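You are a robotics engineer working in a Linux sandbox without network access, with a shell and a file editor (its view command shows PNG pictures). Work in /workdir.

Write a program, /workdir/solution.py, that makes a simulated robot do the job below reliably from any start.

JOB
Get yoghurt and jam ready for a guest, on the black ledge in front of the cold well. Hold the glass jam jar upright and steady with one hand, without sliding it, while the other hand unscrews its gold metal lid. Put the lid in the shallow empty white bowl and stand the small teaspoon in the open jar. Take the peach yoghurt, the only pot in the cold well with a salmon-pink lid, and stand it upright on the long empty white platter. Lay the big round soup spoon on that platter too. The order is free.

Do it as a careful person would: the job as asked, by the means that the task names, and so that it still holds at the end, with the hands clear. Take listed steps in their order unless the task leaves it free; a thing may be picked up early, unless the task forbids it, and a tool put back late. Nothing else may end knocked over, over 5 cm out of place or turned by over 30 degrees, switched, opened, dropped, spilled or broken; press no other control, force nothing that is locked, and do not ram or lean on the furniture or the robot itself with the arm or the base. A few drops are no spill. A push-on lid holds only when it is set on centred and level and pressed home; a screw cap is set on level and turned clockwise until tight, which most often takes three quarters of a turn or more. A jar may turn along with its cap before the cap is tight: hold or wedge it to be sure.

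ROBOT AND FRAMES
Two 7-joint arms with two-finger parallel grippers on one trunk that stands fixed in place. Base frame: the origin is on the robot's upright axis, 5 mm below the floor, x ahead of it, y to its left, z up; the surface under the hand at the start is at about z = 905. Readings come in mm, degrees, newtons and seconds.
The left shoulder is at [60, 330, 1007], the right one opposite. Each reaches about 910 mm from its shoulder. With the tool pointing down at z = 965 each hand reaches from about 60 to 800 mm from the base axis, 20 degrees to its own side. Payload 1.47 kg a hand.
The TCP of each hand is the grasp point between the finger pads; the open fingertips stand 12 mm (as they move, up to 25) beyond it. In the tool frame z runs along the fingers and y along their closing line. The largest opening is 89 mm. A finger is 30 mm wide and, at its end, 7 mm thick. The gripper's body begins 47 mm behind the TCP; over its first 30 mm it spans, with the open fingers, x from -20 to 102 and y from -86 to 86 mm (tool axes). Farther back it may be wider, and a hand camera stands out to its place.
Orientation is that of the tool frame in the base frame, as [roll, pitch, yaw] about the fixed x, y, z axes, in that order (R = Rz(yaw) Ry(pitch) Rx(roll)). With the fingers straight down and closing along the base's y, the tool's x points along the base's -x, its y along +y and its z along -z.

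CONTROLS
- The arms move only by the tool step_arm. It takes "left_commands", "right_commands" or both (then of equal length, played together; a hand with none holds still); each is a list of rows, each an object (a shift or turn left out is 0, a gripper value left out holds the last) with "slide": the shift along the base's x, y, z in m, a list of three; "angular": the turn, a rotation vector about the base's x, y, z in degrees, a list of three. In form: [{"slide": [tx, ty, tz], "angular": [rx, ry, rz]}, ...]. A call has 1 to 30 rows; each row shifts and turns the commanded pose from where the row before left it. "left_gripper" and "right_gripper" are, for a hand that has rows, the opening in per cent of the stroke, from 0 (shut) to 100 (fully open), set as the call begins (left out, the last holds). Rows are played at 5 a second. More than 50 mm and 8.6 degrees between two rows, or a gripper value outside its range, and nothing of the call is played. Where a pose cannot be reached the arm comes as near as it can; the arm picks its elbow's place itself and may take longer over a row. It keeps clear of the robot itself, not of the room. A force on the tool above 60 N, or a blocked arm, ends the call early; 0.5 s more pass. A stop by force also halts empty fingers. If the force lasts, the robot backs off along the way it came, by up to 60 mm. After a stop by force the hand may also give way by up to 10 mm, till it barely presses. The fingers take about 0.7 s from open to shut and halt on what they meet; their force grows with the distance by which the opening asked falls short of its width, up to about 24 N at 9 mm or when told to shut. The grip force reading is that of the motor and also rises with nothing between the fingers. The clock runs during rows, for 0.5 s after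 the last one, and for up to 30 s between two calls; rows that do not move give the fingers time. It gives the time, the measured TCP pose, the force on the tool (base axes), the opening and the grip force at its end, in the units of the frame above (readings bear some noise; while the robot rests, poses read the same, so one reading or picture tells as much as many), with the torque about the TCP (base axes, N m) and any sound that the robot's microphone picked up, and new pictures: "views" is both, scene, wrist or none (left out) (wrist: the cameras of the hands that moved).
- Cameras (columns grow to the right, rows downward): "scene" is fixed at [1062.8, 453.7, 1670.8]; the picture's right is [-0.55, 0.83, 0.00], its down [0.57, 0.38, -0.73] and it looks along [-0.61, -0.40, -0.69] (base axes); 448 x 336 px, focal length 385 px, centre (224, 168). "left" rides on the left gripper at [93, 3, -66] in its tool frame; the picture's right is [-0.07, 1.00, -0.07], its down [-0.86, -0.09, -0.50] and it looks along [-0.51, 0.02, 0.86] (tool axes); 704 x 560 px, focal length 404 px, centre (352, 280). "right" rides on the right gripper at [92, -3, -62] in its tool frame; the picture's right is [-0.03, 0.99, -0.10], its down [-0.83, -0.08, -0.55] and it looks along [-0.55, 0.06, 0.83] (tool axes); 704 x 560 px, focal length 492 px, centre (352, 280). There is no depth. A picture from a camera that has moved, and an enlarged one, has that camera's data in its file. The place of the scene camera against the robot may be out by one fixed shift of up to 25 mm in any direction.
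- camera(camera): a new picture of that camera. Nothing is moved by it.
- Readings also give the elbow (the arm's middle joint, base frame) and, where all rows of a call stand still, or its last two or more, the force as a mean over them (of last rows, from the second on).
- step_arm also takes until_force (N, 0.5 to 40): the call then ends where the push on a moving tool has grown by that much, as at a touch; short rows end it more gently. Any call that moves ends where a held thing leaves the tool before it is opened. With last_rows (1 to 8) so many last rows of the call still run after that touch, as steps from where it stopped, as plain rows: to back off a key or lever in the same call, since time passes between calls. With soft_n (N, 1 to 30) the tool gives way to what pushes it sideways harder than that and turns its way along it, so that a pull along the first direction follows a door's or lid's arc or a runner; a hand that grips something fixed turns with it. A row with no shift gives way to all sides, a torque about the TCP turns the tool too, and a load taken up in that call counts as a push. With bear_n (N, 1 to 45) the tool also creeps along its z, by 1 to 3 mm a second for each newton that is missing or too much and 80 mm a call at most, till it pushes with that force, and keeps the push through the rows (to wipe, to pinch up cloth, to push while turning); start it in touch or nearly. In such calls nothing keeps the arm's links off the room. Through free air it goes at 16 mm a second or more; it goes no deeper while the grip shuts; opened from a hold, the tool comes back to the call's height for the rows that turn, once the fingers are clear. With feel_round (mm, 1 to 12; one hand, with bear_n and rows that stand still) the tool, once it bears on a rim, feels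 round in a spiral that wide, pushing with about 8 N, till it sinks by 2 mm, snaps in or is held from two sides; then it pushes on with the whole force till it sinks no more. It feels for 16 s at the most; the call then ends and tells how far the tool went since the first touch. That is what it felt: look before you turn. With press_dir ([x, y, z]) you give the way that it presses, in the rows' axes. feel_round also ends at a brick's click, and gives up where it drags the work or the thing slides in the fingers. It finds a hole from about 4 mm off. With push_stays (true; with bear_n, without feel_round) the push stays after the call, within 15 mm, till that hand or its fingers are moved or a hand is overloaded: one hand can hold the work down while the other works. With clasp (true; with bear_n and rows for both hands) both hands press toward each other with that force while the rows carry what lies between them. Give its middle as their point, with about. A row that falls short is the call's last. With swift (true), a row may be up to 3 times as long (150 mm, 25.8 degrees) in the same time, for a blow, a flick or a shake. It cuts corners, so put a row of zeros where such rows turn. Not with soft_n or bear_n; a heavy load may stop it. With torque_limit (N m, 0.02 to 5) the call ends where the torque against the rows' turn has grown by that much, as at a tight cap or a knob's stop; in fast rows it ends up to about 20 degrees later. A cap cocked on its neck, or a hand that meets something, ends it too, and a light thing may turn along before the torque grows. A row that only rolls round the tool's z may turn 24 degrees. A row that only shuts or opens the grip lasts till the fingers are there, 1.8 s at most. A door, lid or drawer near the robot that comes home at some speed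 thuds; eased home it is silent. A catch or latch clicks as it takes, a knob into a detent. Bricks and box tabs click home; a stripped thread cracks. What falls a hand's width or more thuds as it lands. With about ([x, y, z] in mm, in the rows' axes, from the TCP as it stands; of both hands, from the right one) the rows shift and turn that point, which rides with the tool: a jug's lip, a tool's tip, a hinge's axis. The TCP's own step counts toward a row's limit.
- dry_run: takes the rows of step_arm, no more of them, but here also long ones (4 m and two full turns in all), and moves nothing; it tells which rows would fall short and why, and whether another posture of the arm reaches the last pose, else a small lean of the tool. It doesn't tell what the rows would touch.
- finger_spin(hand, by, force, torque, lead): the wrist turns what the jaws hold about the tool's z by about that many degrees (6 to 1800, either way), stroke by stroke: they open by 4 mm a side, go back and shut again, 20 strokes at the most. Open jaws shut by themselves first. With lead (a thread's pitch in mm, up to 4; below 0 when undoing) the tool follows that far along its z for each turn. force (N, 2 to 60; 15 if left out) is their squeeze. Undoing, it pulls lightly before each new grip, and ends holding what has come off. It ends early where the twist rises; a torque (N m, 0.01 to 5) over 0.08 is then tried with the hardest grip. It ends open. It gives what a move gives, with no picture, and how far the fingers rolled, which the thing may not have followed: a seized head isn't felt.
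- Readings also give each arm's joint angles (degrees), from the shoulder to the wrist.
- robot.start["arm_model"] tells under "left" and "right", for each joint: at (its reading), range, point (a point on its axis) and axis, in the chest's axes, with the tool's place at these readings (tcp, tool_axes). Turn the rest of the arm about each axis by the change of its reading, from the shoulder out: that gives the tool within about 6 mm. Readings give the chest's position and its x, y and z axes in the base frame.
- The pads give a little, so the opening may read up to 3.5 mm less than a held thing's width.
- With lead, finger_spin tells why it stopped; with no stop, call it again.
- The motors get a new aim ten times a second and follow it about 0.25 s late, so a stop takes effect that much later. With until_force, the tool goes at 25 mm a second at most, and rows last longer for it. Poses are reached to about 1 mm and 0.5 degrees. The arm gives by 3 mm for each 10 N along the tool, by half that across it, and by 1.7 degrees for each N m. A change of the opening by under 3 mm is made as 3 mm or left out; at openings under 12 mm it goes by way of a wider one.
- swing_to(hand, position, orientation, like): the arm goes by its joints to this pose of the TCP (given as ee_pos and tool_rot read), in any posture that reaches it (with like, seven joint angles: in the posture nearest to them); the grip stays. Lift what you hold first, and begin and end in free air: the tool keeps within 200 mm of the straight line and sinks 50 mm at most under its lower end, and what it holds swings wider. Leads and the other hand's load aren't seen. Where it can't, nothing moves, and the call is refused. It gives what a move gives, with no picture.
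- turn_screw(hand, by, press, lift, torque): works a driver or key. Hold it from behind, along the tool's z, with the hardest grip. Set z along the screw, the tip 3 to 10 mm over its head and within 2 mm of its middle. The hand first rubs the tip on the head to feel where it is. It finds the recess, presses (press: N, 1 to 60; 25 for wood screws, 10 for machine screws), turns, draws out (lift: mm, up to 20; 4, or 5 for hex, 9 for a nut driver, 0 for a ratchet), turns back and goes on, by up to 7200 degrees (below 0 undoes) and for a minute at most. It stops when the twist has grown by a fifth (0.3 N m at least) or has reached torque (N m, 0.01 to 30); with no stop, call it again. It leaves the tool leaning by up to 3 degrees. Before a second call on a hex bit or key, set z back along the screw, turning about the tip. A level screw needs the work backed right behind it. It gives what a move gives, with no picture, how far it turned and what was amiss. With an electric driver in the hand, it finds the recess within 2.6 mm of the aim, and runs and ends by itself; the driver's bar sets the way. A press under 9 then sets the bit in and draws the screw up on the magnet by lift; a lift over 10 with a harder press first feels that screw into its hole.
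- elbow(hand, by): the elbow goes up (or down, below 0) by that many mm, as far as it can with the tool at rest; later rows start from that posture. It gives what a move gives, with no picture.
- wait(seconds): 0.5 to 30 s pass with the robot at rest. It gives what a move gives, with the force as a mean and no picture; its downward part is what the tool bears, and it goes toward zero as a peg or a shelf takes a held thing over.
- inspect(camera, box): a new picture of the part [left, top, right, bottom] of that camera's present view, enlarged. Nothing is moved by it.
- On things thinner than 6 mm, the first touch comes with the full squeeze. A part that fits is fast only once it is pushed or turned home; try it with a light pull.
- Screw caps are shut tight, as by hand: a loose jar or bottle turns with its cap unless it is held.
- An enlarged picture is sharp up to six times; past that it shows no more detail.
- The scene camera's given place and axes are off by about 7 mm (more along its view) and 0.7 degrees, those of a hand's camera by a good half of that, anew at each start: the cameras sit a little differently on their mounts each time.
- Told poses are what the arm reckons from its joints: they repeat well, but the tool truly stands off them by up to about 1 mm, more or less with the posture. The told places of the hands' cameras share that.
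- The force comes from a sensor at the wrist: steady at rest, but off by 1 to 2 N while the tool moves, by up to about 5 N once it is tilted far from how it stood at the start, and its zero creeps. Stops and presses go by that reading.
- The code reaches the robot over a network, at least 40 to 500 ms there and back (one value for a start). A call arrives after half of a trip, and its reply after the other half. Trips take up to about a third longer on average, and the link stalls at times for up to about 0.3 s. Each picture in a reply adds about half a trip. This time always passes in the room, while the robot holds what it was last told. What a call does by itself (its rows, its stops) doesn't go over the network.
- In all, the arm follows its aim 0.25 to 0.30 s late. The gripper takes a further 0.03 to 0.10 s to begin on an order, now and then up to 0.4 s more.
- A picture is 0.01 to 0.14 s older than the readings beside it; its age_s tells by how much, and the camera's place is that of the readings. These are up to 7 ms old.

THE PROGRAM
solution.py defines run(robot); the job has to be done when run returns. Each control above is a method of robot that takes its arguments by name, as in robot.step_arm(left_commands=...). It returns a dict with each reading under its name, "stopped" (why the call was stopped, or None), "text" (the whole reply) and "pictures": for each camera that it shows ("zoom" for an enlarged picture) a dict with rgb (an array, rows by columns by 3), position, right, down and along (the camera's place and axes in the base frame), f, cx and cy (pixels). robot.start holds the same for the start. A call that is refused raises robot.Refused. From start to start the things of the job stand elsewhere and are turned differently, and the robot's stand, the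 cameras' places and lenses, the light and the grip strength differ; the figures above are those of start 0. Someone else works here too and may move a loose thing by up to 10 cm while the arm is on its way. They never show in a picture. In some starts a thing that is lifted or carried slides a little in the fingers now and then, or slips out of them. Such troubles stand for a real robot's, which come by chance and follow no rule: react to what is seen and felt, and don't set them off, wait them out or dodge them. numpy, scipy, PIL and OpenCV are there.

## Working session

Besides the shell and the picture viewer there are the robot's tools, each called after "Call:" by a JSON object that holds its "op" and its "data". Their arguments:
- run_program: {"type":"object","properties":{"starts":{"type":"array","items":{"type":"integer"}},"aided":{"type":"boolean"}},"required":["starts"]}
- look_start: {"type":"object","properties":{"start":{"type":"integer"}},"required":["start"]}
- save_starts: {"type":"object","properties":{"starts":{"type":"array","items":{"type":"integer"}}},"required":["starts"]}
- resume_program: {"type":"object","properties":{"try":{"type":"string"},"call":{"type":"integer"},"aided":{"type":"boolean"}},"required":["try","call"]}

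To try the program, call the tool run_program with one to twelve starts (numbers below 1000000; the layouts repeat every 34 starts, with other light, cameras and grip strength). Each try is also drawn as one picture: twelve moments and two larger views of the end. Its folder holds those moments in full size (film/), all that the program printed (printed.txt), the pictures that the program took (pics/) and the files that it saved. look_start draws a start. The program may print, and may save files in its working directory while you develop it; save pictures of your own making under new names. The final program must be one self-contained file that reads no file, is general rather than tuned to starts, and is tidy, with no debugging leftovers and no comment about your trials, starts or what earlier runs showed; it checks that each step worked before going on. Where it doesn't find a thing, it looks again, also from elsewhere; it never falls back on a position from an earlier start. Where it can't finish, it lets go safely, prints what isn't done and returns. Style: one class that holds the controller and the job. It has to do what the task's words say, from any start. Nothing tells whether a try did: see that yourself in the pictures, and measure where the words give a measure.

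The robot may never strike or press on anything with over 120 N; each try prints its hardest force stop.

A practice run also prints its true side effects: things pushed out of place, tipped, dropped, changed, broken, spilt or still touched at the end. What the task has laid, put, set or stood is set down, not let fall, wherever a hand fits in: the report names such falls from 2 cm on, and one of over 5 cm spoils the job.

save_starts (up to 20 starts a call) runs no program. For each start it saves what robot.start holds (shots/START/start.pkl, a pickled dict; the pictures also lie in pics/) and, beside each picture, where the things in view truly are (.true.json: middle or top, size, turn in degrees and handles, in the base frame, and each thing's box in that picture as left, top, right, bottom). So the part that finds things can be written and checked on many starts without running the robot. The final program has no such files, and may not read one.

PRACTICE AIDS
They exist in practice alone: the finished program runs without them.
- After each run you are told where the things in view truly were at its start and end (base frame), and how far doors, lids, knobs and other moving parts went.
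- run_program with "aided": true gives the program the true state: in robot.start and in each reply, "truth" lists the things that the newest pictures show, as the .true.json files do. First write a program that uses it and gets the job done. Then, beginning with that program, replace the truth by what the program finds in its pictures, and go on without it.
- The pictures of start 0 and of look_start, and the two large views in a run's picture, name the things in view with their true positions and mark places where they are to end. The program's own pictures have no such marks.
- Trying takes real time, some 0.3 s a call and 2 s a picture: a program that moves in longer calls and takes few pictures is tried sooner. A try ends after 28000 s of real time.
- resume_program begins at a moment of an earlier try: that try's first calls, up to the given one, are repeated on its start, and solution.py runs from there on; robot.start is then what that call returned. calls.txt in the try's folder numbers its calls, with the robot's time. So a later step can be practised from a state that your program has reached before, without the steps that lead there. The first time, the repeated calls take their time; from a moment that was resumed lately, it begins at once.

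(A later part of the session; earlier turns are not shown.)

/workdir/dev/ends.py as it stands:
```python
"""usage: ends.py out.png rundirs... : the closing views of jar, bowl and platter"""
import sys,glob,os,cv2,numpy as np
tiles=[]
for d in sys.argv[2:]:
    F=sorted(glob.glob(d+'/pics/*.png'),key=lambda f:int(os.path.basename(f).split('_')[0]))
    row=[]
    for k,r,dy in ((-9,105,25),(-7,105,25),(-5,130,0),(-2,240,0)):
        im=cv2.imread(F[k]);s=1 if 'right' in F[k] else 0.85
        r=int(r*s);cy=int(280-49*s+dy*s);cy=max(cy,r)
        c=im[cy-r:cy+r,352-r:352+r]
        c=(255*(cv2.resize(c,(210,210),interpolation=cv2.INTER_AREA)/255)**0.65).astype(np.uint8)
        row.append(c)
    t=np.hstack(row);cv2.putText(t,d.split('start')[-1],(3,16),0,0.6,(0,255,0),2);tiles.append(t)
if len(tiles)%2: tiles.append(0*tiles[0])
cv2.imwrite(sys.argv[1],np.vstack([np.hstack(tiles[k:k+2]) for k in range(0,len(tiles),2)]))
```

Call:
{"op": "run_program", "data": {"starts": [230,231,232,233,234,235,236,237,238,239,240,241]}}

```text
start 230: the program ran to its end; ended at 588 s after 346 calls; force stops 0; side effects: none; picture: runs/050_start230/film.png
truly, at the start (base frame, mm): apricot jam jar middle [355.0, -72.0, 959.0], turned -128.0 degrees; lid middle [355.0, -72.0, 1007.0], turned -128.0 degrees; teaspoon middle [501.0, -21.0, 914.0], turned -78.0 degrees; jam top [355.0, -72.0, 911.0], turned -128.0 degrees; peach yoghurt pot middle [725.0, -264.0, 810.0], turned -20.0 degrees; spare platter middle [500.0, 301.0, 918.0], turned -94.0 degrees; soup spoon middle [324.0, 289.0, 916.0], turned 97.0 degrees; spare bowl middle [370.0, -421.0, 932.0], turned -39.0 degrees; fridge thermostat middle [280.0, -156.0, 797.0], turned to -25.0 degrees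 (shut -75.0, open 75.0); fridge switch middle [289.0, -71.0, 800.0], turned to 10.0 degrees (shut -10.0, open 10.0)
truly, at the end (base frame, mm): lid middle [368.0, -423.0, 920.0], turned -167.0 degrees; spare bowl top [370.0, -422.0, 913.0], turned -38.0 degrees; peach yoghurt pot middle [495.0, 210.0, 944.0], turned -20.0 degrees; spare platter middle [500.0, 301.0, 918.0], turned -94.0 degrees; soup spoon middle [487.0, 336.0, 920.0], turned 100.0 degrees; spare bowl middle [370.0, -422.0, 932.0], turned -38.0 degrees
truly, parts that move: fridge thermostat turns from -75 (shut) to 75 (open) degrees: -25 at the start, -25 to -25 on the way, -25 at the end; fridge switch turns from -10 (shut) to 10 (open) degrees: 10 at the start, 10 to 10 on the way, 10 at the end; cold well thermostat turns from -75 (shut) to 75 (open) degrees: -25 at the start, -25 to -25 on the way, -25 at the end; kitchen scale tare button slides from 0 (shut) to 2 (open) mm: -0 at the start, -0 to -0 on the way, -0 at the end; glass cupboard drawer slides from 0 (shut) to 475 (open) mm: 0 at the start, 0 to 0 on the way, 0 at the end
the left hand met something on its way to the soup spoon
all is served

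start 231: the program ran to its end; ended at 586 s after 399 calls; force stops 0; side effects: none; picture: runs/050_start231/film.png
truly, at the start (base frame, mm): apricot jam jar middle [513.0, 158.0, 950.0], turned 99.0 degrees; lid middle [513.0, 158.0, 998.0], turned 99.0 degrees; spare bowl top [410.0, -221.0, 905.0], turned 91.0 degrees; teaspoon middle [358.0, -12.0, 906.0], turned -44.0 degrees; jam top [513.0, 158.0, 903.0], turned 99.0 degrees; peach yoghurt pot middle [714.0, -180.0, 802.0], turned -16.0 degrees; spare platter middle [455.0, 485.0, 909.0], turned 85.0 degrees; soup spoon middle [299.0, 371.0, 908.0], turned -95.0 degrees; spare bowl middle [410.0, -221.0, 924.0], turned 91.0 degrees; fridge switch middle [268.0, -14.0, 791.0], turned to 10.0 degrees (shut -10.0, open 10.0); fridge thermostat middle [263.0, -99.0, 789.0], turned to -25.0 degrees (shut -75.0, open 75.0); foil lid middle [594.0, 56.0, 826.0], its own corners [[566.0, 51.0, 828.0], [605.0, 28.0, 835.0], [623.0, 61.0, 824.0], [585.0, 82.0, 818.0]], 100% lying open; cold well thermostat middle [246.0, 420.0, 789.0], turned to -25.0 degrees (shut -75.0, open 75.0); foil lid middle [624.0, 60.0, 827.0], its own corners [[614.0, 44.0, 849.0], [636.0, 83.0, 843.0], [634.0, 75.0, 805.0], [613.0, 38.0, 812.0]], 21% lying open; cream cheese portion middle [631.0, 56.0, 827.0], turned 59.0 degrees; foil lid middle [613.0, 99.0, 830.0], its own corners [[588.0, 97.0, 815.0], [604.0, 81.0, 854.0], [637.0, 101.0, 845.0], [620.0, 116.0, 808.0]], 64% lying open
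truly, at the end (base frame, mm): apricot jam jar middle [513.0, 158.0, 950.0], turned 99.0 degrees; lid middle [408.0, -223.0, 912.0], turned 58.0 degrees; spare bowl top [409.0, -221.0, 905.0], turned 91.0 degrees; peach yoghurt pot middle [447.0, 393.0, 936.0], turned -27.0 degrees; spare platter middle [455.0, 485.0, 909.0], turned 85.0 degrees; soup spoon middle [444.0, 523.0, 912.0], turned -95.0 degrees; foil lid middle [446.0, 391.0, 969.0], its own corners [[413.0, 382.0, 969.0], [459.0, 358.0, 969.0], [482.0, 405.0, 969.0], [436.0, 428.0, 969.0]], 100% lying open; kitchen scale tare button middle [567.0, -497.0, 918.0], slid to -0.0 (shut 0.0, open 2.0); spare bowl middle [409.0, -221.0, 924.0], turned 91.0 degrees
truly, parts that move: fridge switch turns from -10 (shut) to 10 (open) degrees: 10 at the start, 10 to 10 on the way, 10 at the end; fridge thermostat turns from -75 (shut) to 75 (open) degrees: -25 at the start, -25 to -25 on the way, -25 at the end; cold well thermostat turns from -75 (shut) to 75 (open) degrees: -25 at the start, -25 to -25 on the way, -25 at the end; kitchen scale tare button slides from 0 (shut) to 2 (open) mm: -0 at the start, -0 to -0 on the way, -0 at the end
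the soup spoon isn't where it was
all is served

start 232: the program ran to its end; ended at 494 s after 328 calls; force stops 0; side effects: none; picture: runs/050_start232/film.png
truly, at the start (base frame, mm): apricot jam jar middle [559.0, -69.0, 959.0], turned -163.0 degrees; lid middle [559.0, -69.0, 1008.0], turned -88.0 degrees; spare bowl top [547.0, -434.0, 914.0], turned 167.0 degrees; teaspoon middle [567.0, -232.0, 915.0], turned -42.0 degrees; jam top [559.0, -69.0, 912.0], turned -163.0 degrees; peach yoghurt pot middle [785.0, -170.0, 811.0], turned -12.0 degrees; spare platter middle [477.0, 153.0, 918.0], turned -84.0 degrees; soup spoon middle [332.0, 111.0, 917.0], turned 98.0 degrees; fridge thermostat middle [329.0, -125.0, 798.0], turned to -25.0 degrees (shut -75.0, open 75.0); spare bowl middle [547.0, -434.0, 933.0], turned 167.0 degrees; fridge switch middle [326.0, -40.0, 800.0], turned to 10.0 degrees (shut -10.0, open 10.0)
truly, at the end (base frame, mm): apricot jam jar middle [559.0, -69.0, 959.0], turned -163.0 degrees; lid middle [546.0, -436.0, 921.0], turned 152.0 degrees; spare bowl top [547.0, -435.0, 914.0], turned 167.0 degrees; jam top [559.0, -69.0, 912.0], turned -163.0 degrees; peach yoghurt pot middle [491.0, 58.0, 945.0], turned -17.0 degrees; spare platter middle [477.0, 153.0, 918.0], turned -84.0 degrees; soup spoon middle [456.0, 184.0, 921.0], turned 96.0 degrees; spare bowl middle [547.0, -435.0, 933.0], turned 167.0 degrees; cold well thermostat middle [270.0, 392.0, 798.0], turned to -25.0 degrees (shut -75.0, open 75.0)
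truly, parts that move: fridge thermostat turns from -75 (shut) to 75 (open) degrees: -25 at the start, -25 to -25 on the way, -25 at the end; fridge switch turns from -10 (shut) to 10 (open) degrees: 10 at the start, 10 to 10 on the way, 10 at the end; kitchen scale tare button slides from 0 (shut) to 2 (open) mm: -0 at the start, -0 to -0 on the way, -0 at the end; glass cupboard drawer slides from 0 (shut) to 475 (open) mm: 0 at the start, 0 to 0 on the way, 0 at the end; cold well thermostat turns from -75 (shut) to 75 (open) degrees: -25 at the start, -25 to -25 on the way, -25 at the end
all is served

start 233: the program ran to its end; ended at 638 s after 395 calls; force stops 0; side effects: none; picture: runs/050_start233/film.png
truly, at the start (base frame, mm): apricot jam jar middle [345.0, 96.0, 960.0], turned 155.0 degrees; lid middle [345.0, 96.0, 1008.0], turned 155.0 degrees; spare bowl top [410.0, -472.0, 914.0], turned -50.0 degrees; teaspoon middle [490.0, -134.0, 915.0], turned 164.0 degrees; jam top [345.0, 96.0, 912.0], turned 155.0 degrees; peach yoghurt pot middle [739.0, -294.0, 811.0], turned -21.0 degrees; spare platter middle [537.0, 383.0, 919.0], turned 81.0 degrees; soup spoon middle [392.0, 459.0, 918.0], turned -93.0 degrees; cold well thermostat middle [320.0, 341.0, 798.0], turned to -25.0 degrees (shut -75.0, open 75.0); cooling switch middle [332.0, 426.0, 801.0], turned to 10.0 degrees (shut -10.0, open 10.0); fridge switch middle [308.0, -93.0, 801.0], turned to 10.0 degrees (shut -10.0, open 10.0)
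truly, at the end (base frame, mm): apricot jam jar middle [346.0, 95.0, 960.0], turned 154.0 degrees; lid middle [408.0, -477.0, 921.0], turned 95.0 degrees; spare bowl top [410.0, -473.0, 914.0], turned -50.0 degrees; jam top [346.0, 95.0, 912.0], turned 154.0 degrees; peach yoghurt pot middle [524.0, 290.0, 945.0], turned -18.0 degrees; spare platter middle [537.0, 383.0, 919.0], turned 81.0 degrees; soup spoon middle [527.0, 421.0, 922.0], turned -99.0 degrees; spare bowl middle [410.0, -473.0, 933.0], turned -50.0 degrees; side plate middle [481.0, 819.0, 949.0], turned -97.0 degrees; side plate middle [481.0, 820.0, 943.0], turned -102.0 degrees; side plate middle [481.0, 819.0, 937.0], turned -91.0 degrees; side plate middle [481.0, 820.0, 931.0], turned -90.0 degrees; foil lid middle [523.0, 288.0, 979.0], its own corners [[491.0, 274.0, 979.0], [540.0, 258.0, 979.0], [556.0, 307.0, 979.0], [508.0, 323.0, 978.0]], 100% lying open; side plate middle [481.0, 820.0, 924.0], turned -96.0 degrees; kitchen scale tare button middle [614.0, -537.0, 927.0], slid to -0.0 (shut 0.0, open 2.0); side plate middle [481.0, 820.0, 918.0], turned -110.0 degrees
truly, parts that move: cold well thermostat turns from -75 (shut) to 75 (open) degrees: -25 at the start, -25 to -25 on the way, -25 at the end; cooling switch turns from -10 (shut) to 10 (open) degrees: 10 at the start, 10 to 10 on the way, 10 at the end; fridge switch turns from -10 (shut) to 10 (open) degrees: 10 at the start, 10 to 10 on the way, 10 at the end; fridge thermostat turns from -75 (shut) to 75 (open) degrees: -25 at the start, -25 to -25 on the way, -25 at the end; kitchen scale tare button slides from 0 (shut) to 2 (open) mm: -0 at the start, -0 to -0 on the way, -0 at the end; glass cupboard drawer slides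 from 0 (shut) to 475 (open) mm: 0 at the start, 0 to 0 on the way, 0 at the end
the lid didn't get to the bowl
the lid slipped out of the right hand
all is served

start 234: the program ran to its end; ended at 522 s after 322 calls; force stops 0; side effects: none; picture: runs/050_start234/film.png
truly, at the start (base frame, mm): apricot jam jar middle [539.0, 63.0, 946.0], turned 41.0 degrees; lid middle [539.0, 63.0, 994.0], turned 103.0 degrees; spare bowl top [320.0, -458.0, 900.0], turned 145.0 degrees; teaspoon middle [380.0, -204.0, 901.0], turned 157.0 degrees; jam top [539.0, 63.0, 898.0], turned 41.0 degrees; peach yoghurt pot middle [692.0, -369.0, 797.0], turned -25.0 degrees; spare platter middle [504.0, 296.0, 905.0], turned 83.0 degrees; soup spoon middle [418.0, -15.0, 904.0], turned 78.0 degrees; cold well thermostat middle [319.0, 294.0, 784.0], turned to -25.0 degrees (shut -75.0, open 75.0); fridge switch middle [276.0, -138.0, 787.0], turned to 10.0 degrees (shut -10.0, open 10.0); spare bowl middle [320.0, -458.0, 919.0], turned 145.0 degrees; fridge thermostat middle [259.0, -222.0, 784.0], turned to -25.0 degrees (shut -75.0, open 75.0); cooling switch middle [337.0, 378.0, 787.0], turned to 10.0 degrees (shut -10.0, open 10.0); foil lid middle [609.0, -118.0, 822.0], its own corners [[581.0, -119.0, 824.0], [615.0, -147.0, 831.0], [638.0, -117.0, 820.0], [604.0, -91.0, 814.0]], 100% lying open; cream cheese portion middle [609.0, -120.0, 814.0], turned -37.0 degrees; butter portion middle [661.0, 69.0, 815.0], turned -53.0 degrees
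truly, at the end (base frame, mm): apricot jam jar middle [539.0, 64.0, 946.0], turned 41.0 degrees; lid middle [319.0, -461.0, 907.0], turned -15.0 degrees; spare bowl top [319.0, -459.0, 900.0], turned 145.0 degrees; jam top [539.0, 64.0, 898.0], turned 41.0 degrees; peach yoghurt pot middle [494.0, 206.0, 931.0], turned -10.0 degrees; spare platter middle [504.0, 296.0, 905.0], turned 83.0 degrees; soup spoon middle [493.0, 332.0, 908.0], turned 83.0 degrees; spare bowl middle [319.0, -459.0, 919.0], turned 145.0 degrees; kitchen scale tare button middle [540.0, -651.0, 913.0], slid to -0.0 (shut 0.0, open 2.0); side plate middle [513.0, 760.0, 935.0], turned -102.0 degrees; side plate middle [513.0, 760.0, 929.0], turned -107.0 degrees; side plate middle [513.0, 760.0, 923.0], turned -95.0 degrees; side plate middle [514.0, 760.0, 917.0], turned -94.0 degrees; side plate middle [514.0, 760.0, 910.0], turned -101.0 degrees; side plate middle [513.0, 760.0, 904.0], turned -115.0 degrees
truly, parts that move: cold well thermostat turns from -75 (shut) to 75 (open) degrees: -25 at the start, -25 to -25 on the way, -25 at the end; fridge switch turns from -10 (shut) to 10 (open) degrees: 10 at the start, 10 to 10 on the way, 10 at the end; fridge thermostat turns from -75 (shut) to 75 (open) degrees: -25 at the start, -25 to -25 on the way, -25 at the end; cooling switch turns from -10 (shut) to 10 (open) degrees: 10 at the start, 10 to 10 on the way, 10 at the end; kitchen scale tare button slides from 0 (shut) to 2 (open) mm: -0 at the start, -0 to -0 on the way, -0 at the end
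all is served

start 235: the program ran to its end; ended at 546 s after 344 calls; force stops 0; side effects: none; picture: runs/050_start235/film.png
truly, at the start (base frame, mm): apricot jam jar middle [327.0, 89.0, 955.0], turned -127.0 degrees; lid middle [327.0, 89.0, 1004.0], turned -58.0 degrees; spare bowl top [449.0, -240.0, 909.0], turned 106.0 degrees; teaspoon middle [382.0, -35.0, 910.0], turned 153.0 degrees; jam top [327.0, 89.0, 907.0], turned -127.0 degrees; peach yoghurt pot middle [717.0, -287.0, 806.0], turned -21.0 degrees; spare platter middle [480.0, 382.0, 914.0], turned -93.0 degrees; soup spoon middle [330.0, 253.0, 913.0], turned 78.0 degrees; spare bowl middle [449.0, -240.0, 928.0], turned 106.0 degrees; fridge switch middle [286.0, -85.0, 796.0], turned to 10.0 degrees (shut -10.0, open 10.0); foil lid middle [617.0, -42.0, 831.0], its own corners [[588.0, -45.0, 833.0], [625.0, -71.0, 840.0], [645.0, -39.0, 829.0], [609.0, -15.0, 823.0]], 100% lying open; foil lid middle [639.0, -1.0, 835.0], its own corners [[614.0, -1.0, 820.0], [629.0, -18.0, 859.0], [663.0, -1.0, 850.0], [648.0, 15.0, 813.0]], 64% lying open; cream cheese portion middle [641.0, -7.0, 831.0], turned -46.0 degrees; foil lid middle [647.0, -41.0, 832.0], its own corners [[635.0, -55.0, 854.0], [661.0, -18.0, 848.0], [658.0, -26.0, 809.0], [633.0, -61.0, 817.0]], 21% lying open; cream cheese portion middle [653.0, -45.0, 832.0], turned 54.0 degrees
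truly, at the end (base frame, mm): apricot jam jar middle [327.0, 89.0, 955.0], turned -127.0 degrees; lid middle [449.0, -238.0, 916.0], turned -178.0 degrees; spare bowl top [449.0, -239.0, 909.0], turned 106.0 degrees; jam top [327.0, 89.0, 907.0], turned -127.0 degrees; peach yoghurt pot middle [476.0, 290.0, 940.0], turned -20.0 degrees; spare platter middle [480.0, 382.0, 914.0], turned -93.0 degrees; soup spoon middle [467.0, 418.0, 917.0], turned 72.0 degrees; foil lid middle [476.0, 288.0, 974.0], its own corners [[443.0, 275.0, 974.0], [492.0, 257.0, 974.0], [510.0, 306.0, 974.0], [461.0, 323.0, 974.0]], 100% lying open; side plate middle [463.0, 828.0, 944.0], turned -98.0 degrees; side plate middle [463.0, 828.0, 938.0], turned -103.0 degrees; side plate middle [463.0, 828.0, 932.0], turned -91.0 degrees; side plate middle [463.0, 828.0, 926.0], turned -90.0 degrees; side plate middle [463.0, 828.0, 920.0], turned -97.0 degrees; side plate middle [463.0, 828.0, 913.0], turned -111.0 degrees; cold well thermostat middle [300.0, 350.0, 793.0], turned to -25.0 degrees (shut -75.0, open 75.0); spare bowl middle [449.0, -239.0, 928.0], turned 106.0 degrees
truly, parts that move: fridge switch turns from -10 (shut) to 10 (open) degrees: 10 at the start, 10 to 10 on the way, 10 at the end; cold well thermostat turns from -75 (shut) to 75 (open) degrees: -25 at the start, -25 to -25 on the way, -25 at the end; kitchen scale tare button slides from 0 (shut) to 2 (open) mm: -0 at the start, -0 to -0 on the way, -0 at the end; glass cupboard drawer slides from 0 (shut) to 475 (open) mm: 0 at the start, 0 to 0 on the way, 0 at the end; fridge thermostat turns from -75 (shut) to 75 (open) degrees: -25 at the start, -25 to -25 on the way, -25 at the end
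all is served

start 236: the program ran to its end; ended at 514 s after 347 calls; force stops 0; side effects: none; picture: runs/050_start236/film.png
truly, at the start (base frame, mm): apricot jam jar middle [333.0, -48.0, 950.0], turned 81.0 degrees; lid middle [333.0, -48.0, 998.0], turned 81.0 degrees; spare bowl top [456.0, -418.0, 904.0], turned 50.0 degrees; teaspoon middle [502.0, -75.0, 906.0], turned -67.0 degrees; peach yoghurt pot middle [735.0, -235.0, 801.0], turned -13.0 degrees; spare platter middle [418.0, 336.0, 909.0], turned -85.0 degrees; soup spoon middle [292.0, 176.0, 908.0], turned 95.0 degrees; spare bowl middle [456.0, -418.0, 923.0], turned 50.0 degrees; fridge thermostat middle [281.0, -176.0, 789.0], turned to -25.0 degrees (shut -75.0, open 75.0); fridge switch middle [281.0, -91.0, 791.0], turned to 10.0 degrees (shut -10.0, open 10.0); foil lid middle [604.0, -5.0, 826.0], its own corners [[576.0, -12.0, 828.0], [616.0, -32.0, 835.0], [632.0, 2.0, 824.0], [593.0, 21.0, 818.0]], 100% lying open
truly, at the end (base frame, mm): apricot jam jar middle [333.0, -48.0, 950.0], turned 81.0 degrees; lid middle [455.0, -418.0, 911.0], turned 41.0 degrees; spare bowl top [455.0, -418.0, 904.0], turned 51.0 degrees; teaspoon middle [334.0, -46.0, 965.0], turned -64.0 degrees; peach yoghurt pot middle [426.0, 243.0, 935.0], turned -14.0 degrees; spare platter middle [418.0, 336.0, 909.0], turned -85.0 degrees; soup spoon middle [401.0, 369.0, 912.0], turned 95.0 degrees; spare bowl middle [455.0, -418.0, 923.0], turned 51.0 degrees; side plate middle [338.0, 837.0, 939.0], turned -90.0 degrees; side plate middle [338.0, 837.0, 933.0], turned -95.0 degrees; side plate middle [338.0, 837.0, 927.0], turned -83.0 degrees; side plate middle [338.0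, 837.0, 921.0], turned -83.0 degrees; side plate middle [338.0, 837.0, 915.0], turned -89.0 degrees; side plate middle [338.0, 837.0, 908.0], turned -103.0 degrees; foil lid middle [425.0, 241.0, 969.0], its own corners [[395.0, 224.0, 969.0], [445.0, 212.0, 969.0], [457.0, 262.0, 969.0], [407.0, 274.0, 969.0]], 100% lying open; kitchen scale tare button middle [632.0, -515.0, 918.0], slid to -0.0 (shut 0.0, open 2.0)
truly, parts that move: fridge thermostat turns from -75 (shut) to 75 (open) degrees: -25 at the start, -25 to -25 on the way, -25 at the end; fridge switch turns from -10 (shut) to 10 (open) degrees: 10 at the start, 10 to 10 on the way, 10 at the end; kitchen scale tare button slides from 0 (shut) to 2 (open) mm: -0 at the start, -0 to -0 on the way, -0 at the end; canopy light switch turns from -10 (shut) to 10 (open) degrees: 10 at the start, 10 to 10 on the way, 10 at the end; cooling switch turns from -10 (shut) to 10 (open) degrees: 10 at the start, 10 to 10 on the way, 10 at the end
all is served

start 237: the program ran to its end; ended at 541 s after 353 calls; force stops 0; side effects: none; picture: runs/050_start237/film.png
truly, at the start (base frame, mm): apricot jam jar middle [370.0, 109.0, 949.0], turned -79.0 degrees; lid middle [370.0, 109.0, 997.0], turned -79.0 degrees; spare bowl top [507.0, -100.0, 903.0], turned -51.0 degrees; teaspoon middle [496.0, 73.0, 905.0], turned 41.0 degrees; jam top [370.0, 109.0, 901.0], turned -79.0 degrees; peach yoghurt pot middle [793.0, -169.0, 800.0], turned -15.0 degrees; spare platter middle [505.0, 466.0, 908.0], turned -81.0 degrees; soup spoon middle [347.0, 412.0, 907.0], turned 104.0 degrees; spare bowl middle [507.0, -100.0, 922.0], turned -51.0 degrees; fridge switch middle [343.0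, -14.0, 790.0], turned to 10.0 degrees (shut -10.0, open 10.0); fridge thermostat middle [340.0, -99.0, 788.0], turned to -25.0 degrees (shut -75.0, open 75.0); cold well thermostat middle [311.0, 420.0, 788.0], turned to -25.0 degrees (shut -75.0, open 75.0); cooling switch middle [314.0, 506.0, 790.0], turned to 10.0 degrees (shut -10.0, open 10.0)
truly, at the end (base frame, mm): apricot jam jar middle [370.0, 110.0, 949.0], turned -78.0 degrees; spare bowl top [508.0, -100.0, 903.0], turned -51.0 degrees; jam top [370.0, 110.0, 901.0], turned -78.0 degrees; peach yoghurt pot middle [519.0, 375.0, 934.0], turned -61.0 degrees; spare platter middle [505.0, 466.0, 908.0], turned -81.0 degrees; soup spoon middle [485.0, 500.0, 911.0], turned 99.0 degrees; foil lid middle [517.0, 374.0, 968.0], its own corners [[484.0, 385.0, 968.0], [509.0, 340.0, 968.0], [554.0, 365.0, 968.0], [529.0, 410.0, 968.0]], 100% lying open; cold well thermostat middle [311.0, 420.0, 788.0], turned to -25.0 degrees (shut -75.0, open 75.0)
truly, parts that move: fridge switch turns from -10 (shut) to 10 (open) degrees: 10 at the start, 10 to 10 on the way, 10 at the end; fridge thermostat turns from -75 (shut) to 75 (open) degrees: -25 at the start, -25 to -25 on the way, -25 at the end; cold well thermostat turns from -75 (shut) to 75 (open) degrees: -25 at the start, -25 to -25 on the way, -25 at the end; cooling switch turns from -10 (shut) to 10 (open) degrees: 10 at the start, 10 to 10 on the way, 10 at the end; kitchen scale tare button slides from 0 (shut) to 2 (open) mm: -0 at the start, -0 to -0 on the way, -0 at the end; glass cupboard drawer slides from 0 (shut) to 475 (open) mm: 0 at the start, 0 to 0 on the way, 0 at the end
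all is served

start 238: the program ran to its end; ended at 514 s after 354 calls; force stops 0; side effects: none; picture: runs/050_start238/film.png
truly, at the start (base frame, mm): apricot jam jar middle [551.0, 44.0, 956.0], turned 161.0 degrees; lid middle [551.0, 44.0, 1004.0], turned 161.0 degrees; spare bowl top [476.0, -377.0, 911.0], turned 2.0 degrees; teaspoon middle [482.0, -205.0, 912.0], turned -68.0 degrees; jam top [551.0, 44.0, 909.0], turned 161.0 degrees; peach yoghurt pot middle [748.0, -273.0, 808.0], turned -23.0 degrees; spare platter middle [499.0, 369.0, 915.0], turned -19.0 degrees; soup spoon middle [417.0, 173.0, 914.0], turned -179.0 degrees; cold well thermostat middle [354.0, 378.0, 795.0], turned to -25.0 degrees (shut -75.0, open 75.0); spare bowl middle [476.0, -377.0, 930.0], turned 2.0 degrees; fridge switch middle [325.0, -56.0, 798.0], turned to 10.0 degrees (shut -10.0, open 10.0)
truly, at the end (base frame, mm): apricot jam jar middle [551.0, 44.0, 956.0], turned 161.0 degrees; lid middle [474.0, -376.0, 918.0], turned 124.0 degrees; spare bowl top [476.0, -376.0, 911.0], turned 2.0 degrees; teaspoon middle [551.0, 45.0, 972.0], turned -75.0 degrees; peach yoghurt pot middle [412.0, 399.0, 942.0], turned -21.0 degrees; spare platter middle [499.0, 368.0, 915.0], turned -19.0 degrees; soup spoon middle [528.0, 343.0, 918.0], turned 176.0 degrees; foil lid middle [411.0, 397.0, 975.0], its own corners [[379.0, 384.0, 975.0], [427.0, 366.0, 975.0], [445.0, 414.0, 975.0], [397.0, 432.0, 975.0]], 100% lying open; spare bowl middle [476.0, -376.0, 930.0], turned 2.0 degrees
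truly, parts that move: cold well thermostat turns from -75 (shut) to 75 (open) degrees: -25 at the start, -25 to -25 on the way, -25 at the end; fridge switch turns from -10 (shut) to 10 (open) degrees: 10 at the start, 10 to 10 on the way, 10 at the end; fridge thermostat turns from -75 (shut) to 75 (open) degrees: -25 at the start, -25 to -25 on the way, -25 at the end; kitchen scale tare button slides from 0 (shut) to 2 (open) mm: -0 at the start, -0 to -0 on the way, -0 at the end; canopy light switch turns from -10 (shut) to 10 (open) degrees: 10 at the start, 10 to 10 on the way, 10 at the end
all is served

start 239: the program ran to its end; ended at 511 s after 317 calls; force stops 0; side effects: none; picture: runs/050_start239/film.png
truly, at the start (base frame, mm): apricot jam jar middle [368.0, 104.0, 946.0], turned -22.0 degrees; lid middle [368.0, 104.0, 995.0], turned 9.0 degrees; spare bowl top [441.0, -251.0, 901.0], turned -68.0 degrees; teaspoon middle [389.0, -67.0, 902.0], turned -146.0 degrees; peach yoghurt pot middle [734.0, -216.0, 798.0], turned -14.0 degrees; spare platter middle [420.0, 366.0, 905.0], turned -86.0 degrees; soup spoon middle [293.0, 319.0, 904.0], turned -88.0 degrees; spare bowl middle [441.0, -251.0, 920.0], turned -68.0 degrees; fridge switch middle [281.0, -69.0, 787.0], turned to 10.0 degrees (shut -10.0, open 10.0); fridge thermostat middle [280.0, -155.0, 785.0], turned to -25.0 degrees (shut -75.0, open 75.0); foil lid middle [605.0, 14.0, 822.0], its own corners [[577.0, 8.0, 824.0], [616.0, -13.0, 831.0], [633.0, 21.0, 821.0], [594.0, 40.0, 814.0]], 100% lying open; foil lid middle [634.0, 19.0, 823.0], its own corners [[625.0, 4.0, 845.0], [645.0, 43.0, 839.0], [644.0, 35.0, 801.0], [624.0, -3.0, 808.0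]], 21% lying open; foil lid middle [621.0, 58.0, 826.0], its own corners [[597.0, 55.0, 811.0], [614.0, 40.0, 850.0], [646.0, 61.0, 841.0], [628.0, 75.0, 804.0]], 64% lying open; cream cheese portion middle [641.0, 16.0, 823.0], turned 62.0 degrees; cream cheese portion middle [625.0, 52.0, 822.0], turned -39.0 degrees; foil lid middle [656.0, -1.0, 816.0], its own corners [[634.0, 12.0, 804.0], [640.0, -25.0, 830.0], [679.0, -14.0, 829.0], [670.0, 20.0, 804.0]], 98% lying open
truly, at the end (base frame, mm): apricot jam jar middle [368.0, 104.0, 946.0], turned -22.0 degrees; lid middle [441.0, -253.0, 908.0], turned 129.0 degrees; spare bowl top [441.0, -252.0, 901.0], turned -69.0 degrees; teaspoon middle [369.0, 104.0, 962.0], turned -177.0 degrees; peach yoghurt pot middle [428.0, 273.0, 932.0], turned 2.0 degrees; spare platter middle [420.0, 366.0, 905.0], turned -86.0 degrees; soup spoon middle [403.0, 400.0, 908.0], turned -86.0 degrees; foil lid middle [428.0, 271.0, 965.0], its own corners [[403.0, 246.0, 965.0], [454.0, 248.0, 965.0], [453.0, 299.0, 965.0], [401.0, 298.0, 965.0]], 100% lying open; side plate middle [343.0, 858.0, 936.0], turned -91.0 degrees; side plate middle [343.0, 858.0, 929.0], turned -96.0 degrees; side plate middle [343.0, 858.0, 923.0], turned -84.0 degrees; side plate middle [343.0, 858.0, 917.0], turned -83.0 degrees; side plate middle [343.0, 858.0, 911.0], turned -90.0 degrees; side plate middle [343.0, 858.0, 905.0], turned -104.0 degrees; spare bowl middle [441.0, -252.0, 920.0], turned -69.0 degrees
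truly, parts that move: fridge switch turns from -10 (shut) to 10 (open) degrees: 10 at the start, 10 to 10 on the way, 10 at the end; fridge thermostat turns from -75 (shut) to 75 (open) degrees: -25 at the start, -25 to -25 on the way, -25 at the end; kitchen scale tare button slides from 0 (shut) to 2 (open) mm: -0 at the start, -0 to -0 on the way, -0 at the end
all is served

start 240: the program ran to its end; ended at 521 s after 325 calls; force stops 0; side effects: none; picture: runs/050_start240/film.png
truly, at the start (base frame, mm): apricot jam jar middle [479.0, 2.0, 944.0], turned 108.0 degrees; lid middle [479.0, 2.0, 992.0], turned 142.0 degrees; spare bowl top [461.0, -328.0, 899.0], turned 14.0 degrees; teaspoon middle [325.0, -359.0, 900.0], turned 88.0 degrees; peach yoghurt pot middle [717.0, -197.0, 796.0], turned -16.0 degrees; spare platter middle [415.0, 366.0, 903.0], turned 105.0 degrees; soup spoon middle [323.0, 31.0, 902.0], turned -80.0 degrees; spare bowl middle [461.0, -328.0, 917.0], turned 14.0 degrees; fridge switch middle [272.0, -29.0, 785.0], turned to 10.0 degrees (shut -10.0, open 10.0); foil lid middle [599.0, 39.0, 820.0], its own corners [[571.0, 34.0, 822.0], [609.0, 11.0, 829.0], [627.0, 45.0, 818.0], [589.0, 66.0, 812.0]], 100% lying open; foil lid middle [617.0, 82.0, 824.0], its own corners [[593.0, 80.0, 809.0], [609.0, 65.0, 848.0], [642.0, 84.0, 839.0], [625.0, 99.0, 802.0]], 64% lying open; foil lid middle [615.0, 112.0, 818.0], its own corners [[594.0, 131.0, 811.0], [601.0, 86.0, 809.0], [637.0, 94.0, 825.0], [628.0, 137.0, 827.0]], 100% lying open; cream cheese portion middle [620.0, 76.0, 820.0], turned -41.0 degrees; foil lid middle [628.0, 43.0, 821.0], its own corners [[618.0, 28.0, 843.0], [641.0,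 67.0, 837.0], [639.0, 58.0, 799.0], [617.0, 21.0, 806.0]], 21% lying open; foil lid middle [621.0, 73.0, 804.0], its own corners [[593.0, 67.0, 804.0], [631.0, 49.0, 821.0], [649.0, 80.0, 805.0], [612.0, 96.0, 789.0]], 100% lying open; cream cheese portion middle [635.0, 39.0, 821.0], turned 59.0 degrees
truly, at the end (base frame, mm): apricot jam jar middle [479.0, 0.0, 944.0], turned 108.0 degrees; lid middle [462.0, -327.0, 906.0], turned 23.0 degrees; spare bowl top [461.0, -328.0, 899.0], turned 14.0 degrees; peach yoghurt pot middle [439.0, 277.0, 930.0], turned 14.0 degrees; spare platter middle [415.0, 366.0, 903.0], turned 105.0 degrees; soup spoon middle [391.0, 395.0, 906.0], turned -75.0 degrees; foil lid middle [439.0, 275.0, 963.0], its own corners [[420.0, 246.0, 963.0], [470.0, 258.0, 963.0], [457.0, 308.0, 963.0], [407.0, 296.0, 963.0]], 100% lying open; spare bowl middle [461.0, -328.0, 917.0], turned 14.0 degrees; side plate middle [377.0, 894.0, 933.0], turned -93.0 degrees; side plate middle [377.0, 895.0, 927.0], turned -98.0 degrees; side plate middle [377.0, 894.0, 921.0], turned -87.0 degrees; cereal bowl middle [617.0, -652.0, 929.0], turned -82.0 degrees; side plate middle [377.0, 895.0, 915.0], turned -86.0 degrees; side plate middle [377.0, 895.0, 909.0], turned -92.0 degrees; side plate middle [377.0, 894.0, 903.0], turned -106.0 degrees
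truly, parts that move: fridge switch turns from -10 (shut) to 10 (open) degrees: 10 at the start, 10 to 10 on the way, 10 at the end; kitchen scale tare button slides from 0 (shut) to 2 (open) mm: -0 at the start, -0 to -0 on the way, -0 at the end; fridge thermostat turns from -75 (shut) to 75 (open) degrees: -25 at the start, -25 to -25 on the way, -25 at the end; glass cupboard drawer slides from 0 (shut) to 475 (open) mm: 0 at the start, 0 to 0 on the way, 0 at the end
all is served

start 241: the program ran to its end; ended at 557 s after 375 calls; force stops 0; side effects: none; picture: runs/050_start241/film.png
truly, at the start (base frame, mm): apricot jam jar middle [535.0, 39.0, 949.0], turned -165.0 degrees; lid middle [535.0, 39.0, 998.0], turned -77.0 degrees; spare bowl top [387.0, -362.0, 904.0], turned -29.0 degrees; teaspoon middle [420.0, 128.0, 905.0], turned -119.0 degrees; jam top [535.0, 39.0, 902.0], turned -165.0 degrees; peach yoghurt pot middle [754.0, -299.0, 801.0], turned -24.0 degrees; spare platter middle [555.0, 374.0, 908.0], turned -96.0 degrees; soup spoon middle [408.0, 343.0, 907.0], turned -95.0 degrees; spare bowl middle [387.0, -362.0, 923.0], turned -29.0 degrees; fridge thermostat middle [319.0, -156.0, 788.0], turned to -25.0 degrees (shut -75.0, open 75.0); fridge switch middle [335.0, -72.0, 790.0], turned to 10.0 degrees (shut -10.0, open 10.0)
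truly, at the end (base frame, mm): apricot jam jar middle [535.0, 40.0, 949.0], turned -164.0 degrees; lid middle [389.0, -361.0, 911.0], turned 163.0 degrees; spare bowl top [388.0, -362.0, 904.0], turned -30.0 degrees; teaspoon middle [536.0, 39.0, 965.0], turned 111.0 degrees; jam top [535.0, 40.0, 902.0], turned -164.0 degrees; peach yoghurt pot middle [545.0, 283.0, 935.0], turned -23.0 degrees; spare platter middle [555.0, 374.0, 908.0], turned -96.0 degrees; soup spoon middle [544.0, 411.0, 911.0], turned -97.0 degrees; spare bowl middle [388.0, -362.0, 923.0], turned -30.0 degrees; foil lid middle [544.0, 281.0, 968.0], its own corners [[511.0, 269.0, 968.0], [558.0, 249.0, 968.0], [579.0, 296.0, 968.0], [531.0, 317.0, 968.0]], 100% lying open
truly, parts that move: fridge thermostat turns from -75 (shut) to 75 (open) degrees: -25 at the start, -25 to -25 on the way, -25 at the end; fridge switch turns from -10 (shut) to 10 (open) degrees: 10 at the start, 10 to 10 on the way, 10 at the end; kitchen scale tare button slides from 0 (shut) to 2 (open) mm: -0 at the start, -0 to -0 on the way, -0 at the end; cooling switch turns from -10 (shut) to 10 (open) degrees: 10 at the start, 10 to 10 on the way, 10 at the end; cold well thermostat turns from -75 (shut) to 75 (open) degrees: -25 at the start, -25 to -25 on the way, -25 at the end; canopy light switch turns from -10 (shut) to 10 (open) degrees: 10 at the start, 10 to 10 on the way, 10 at the end; glass cupboard drawer slides from 0 (shut) to 475 (open) mm: 0 at the start, 0 to 0 on the way, 0 at the end
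the soup spoon isn't where it was
all is served
```

```bash
cd /workdir && python3 dev/ends.py /tmp/m.png runs/050_*
```

```text
(no output)
```

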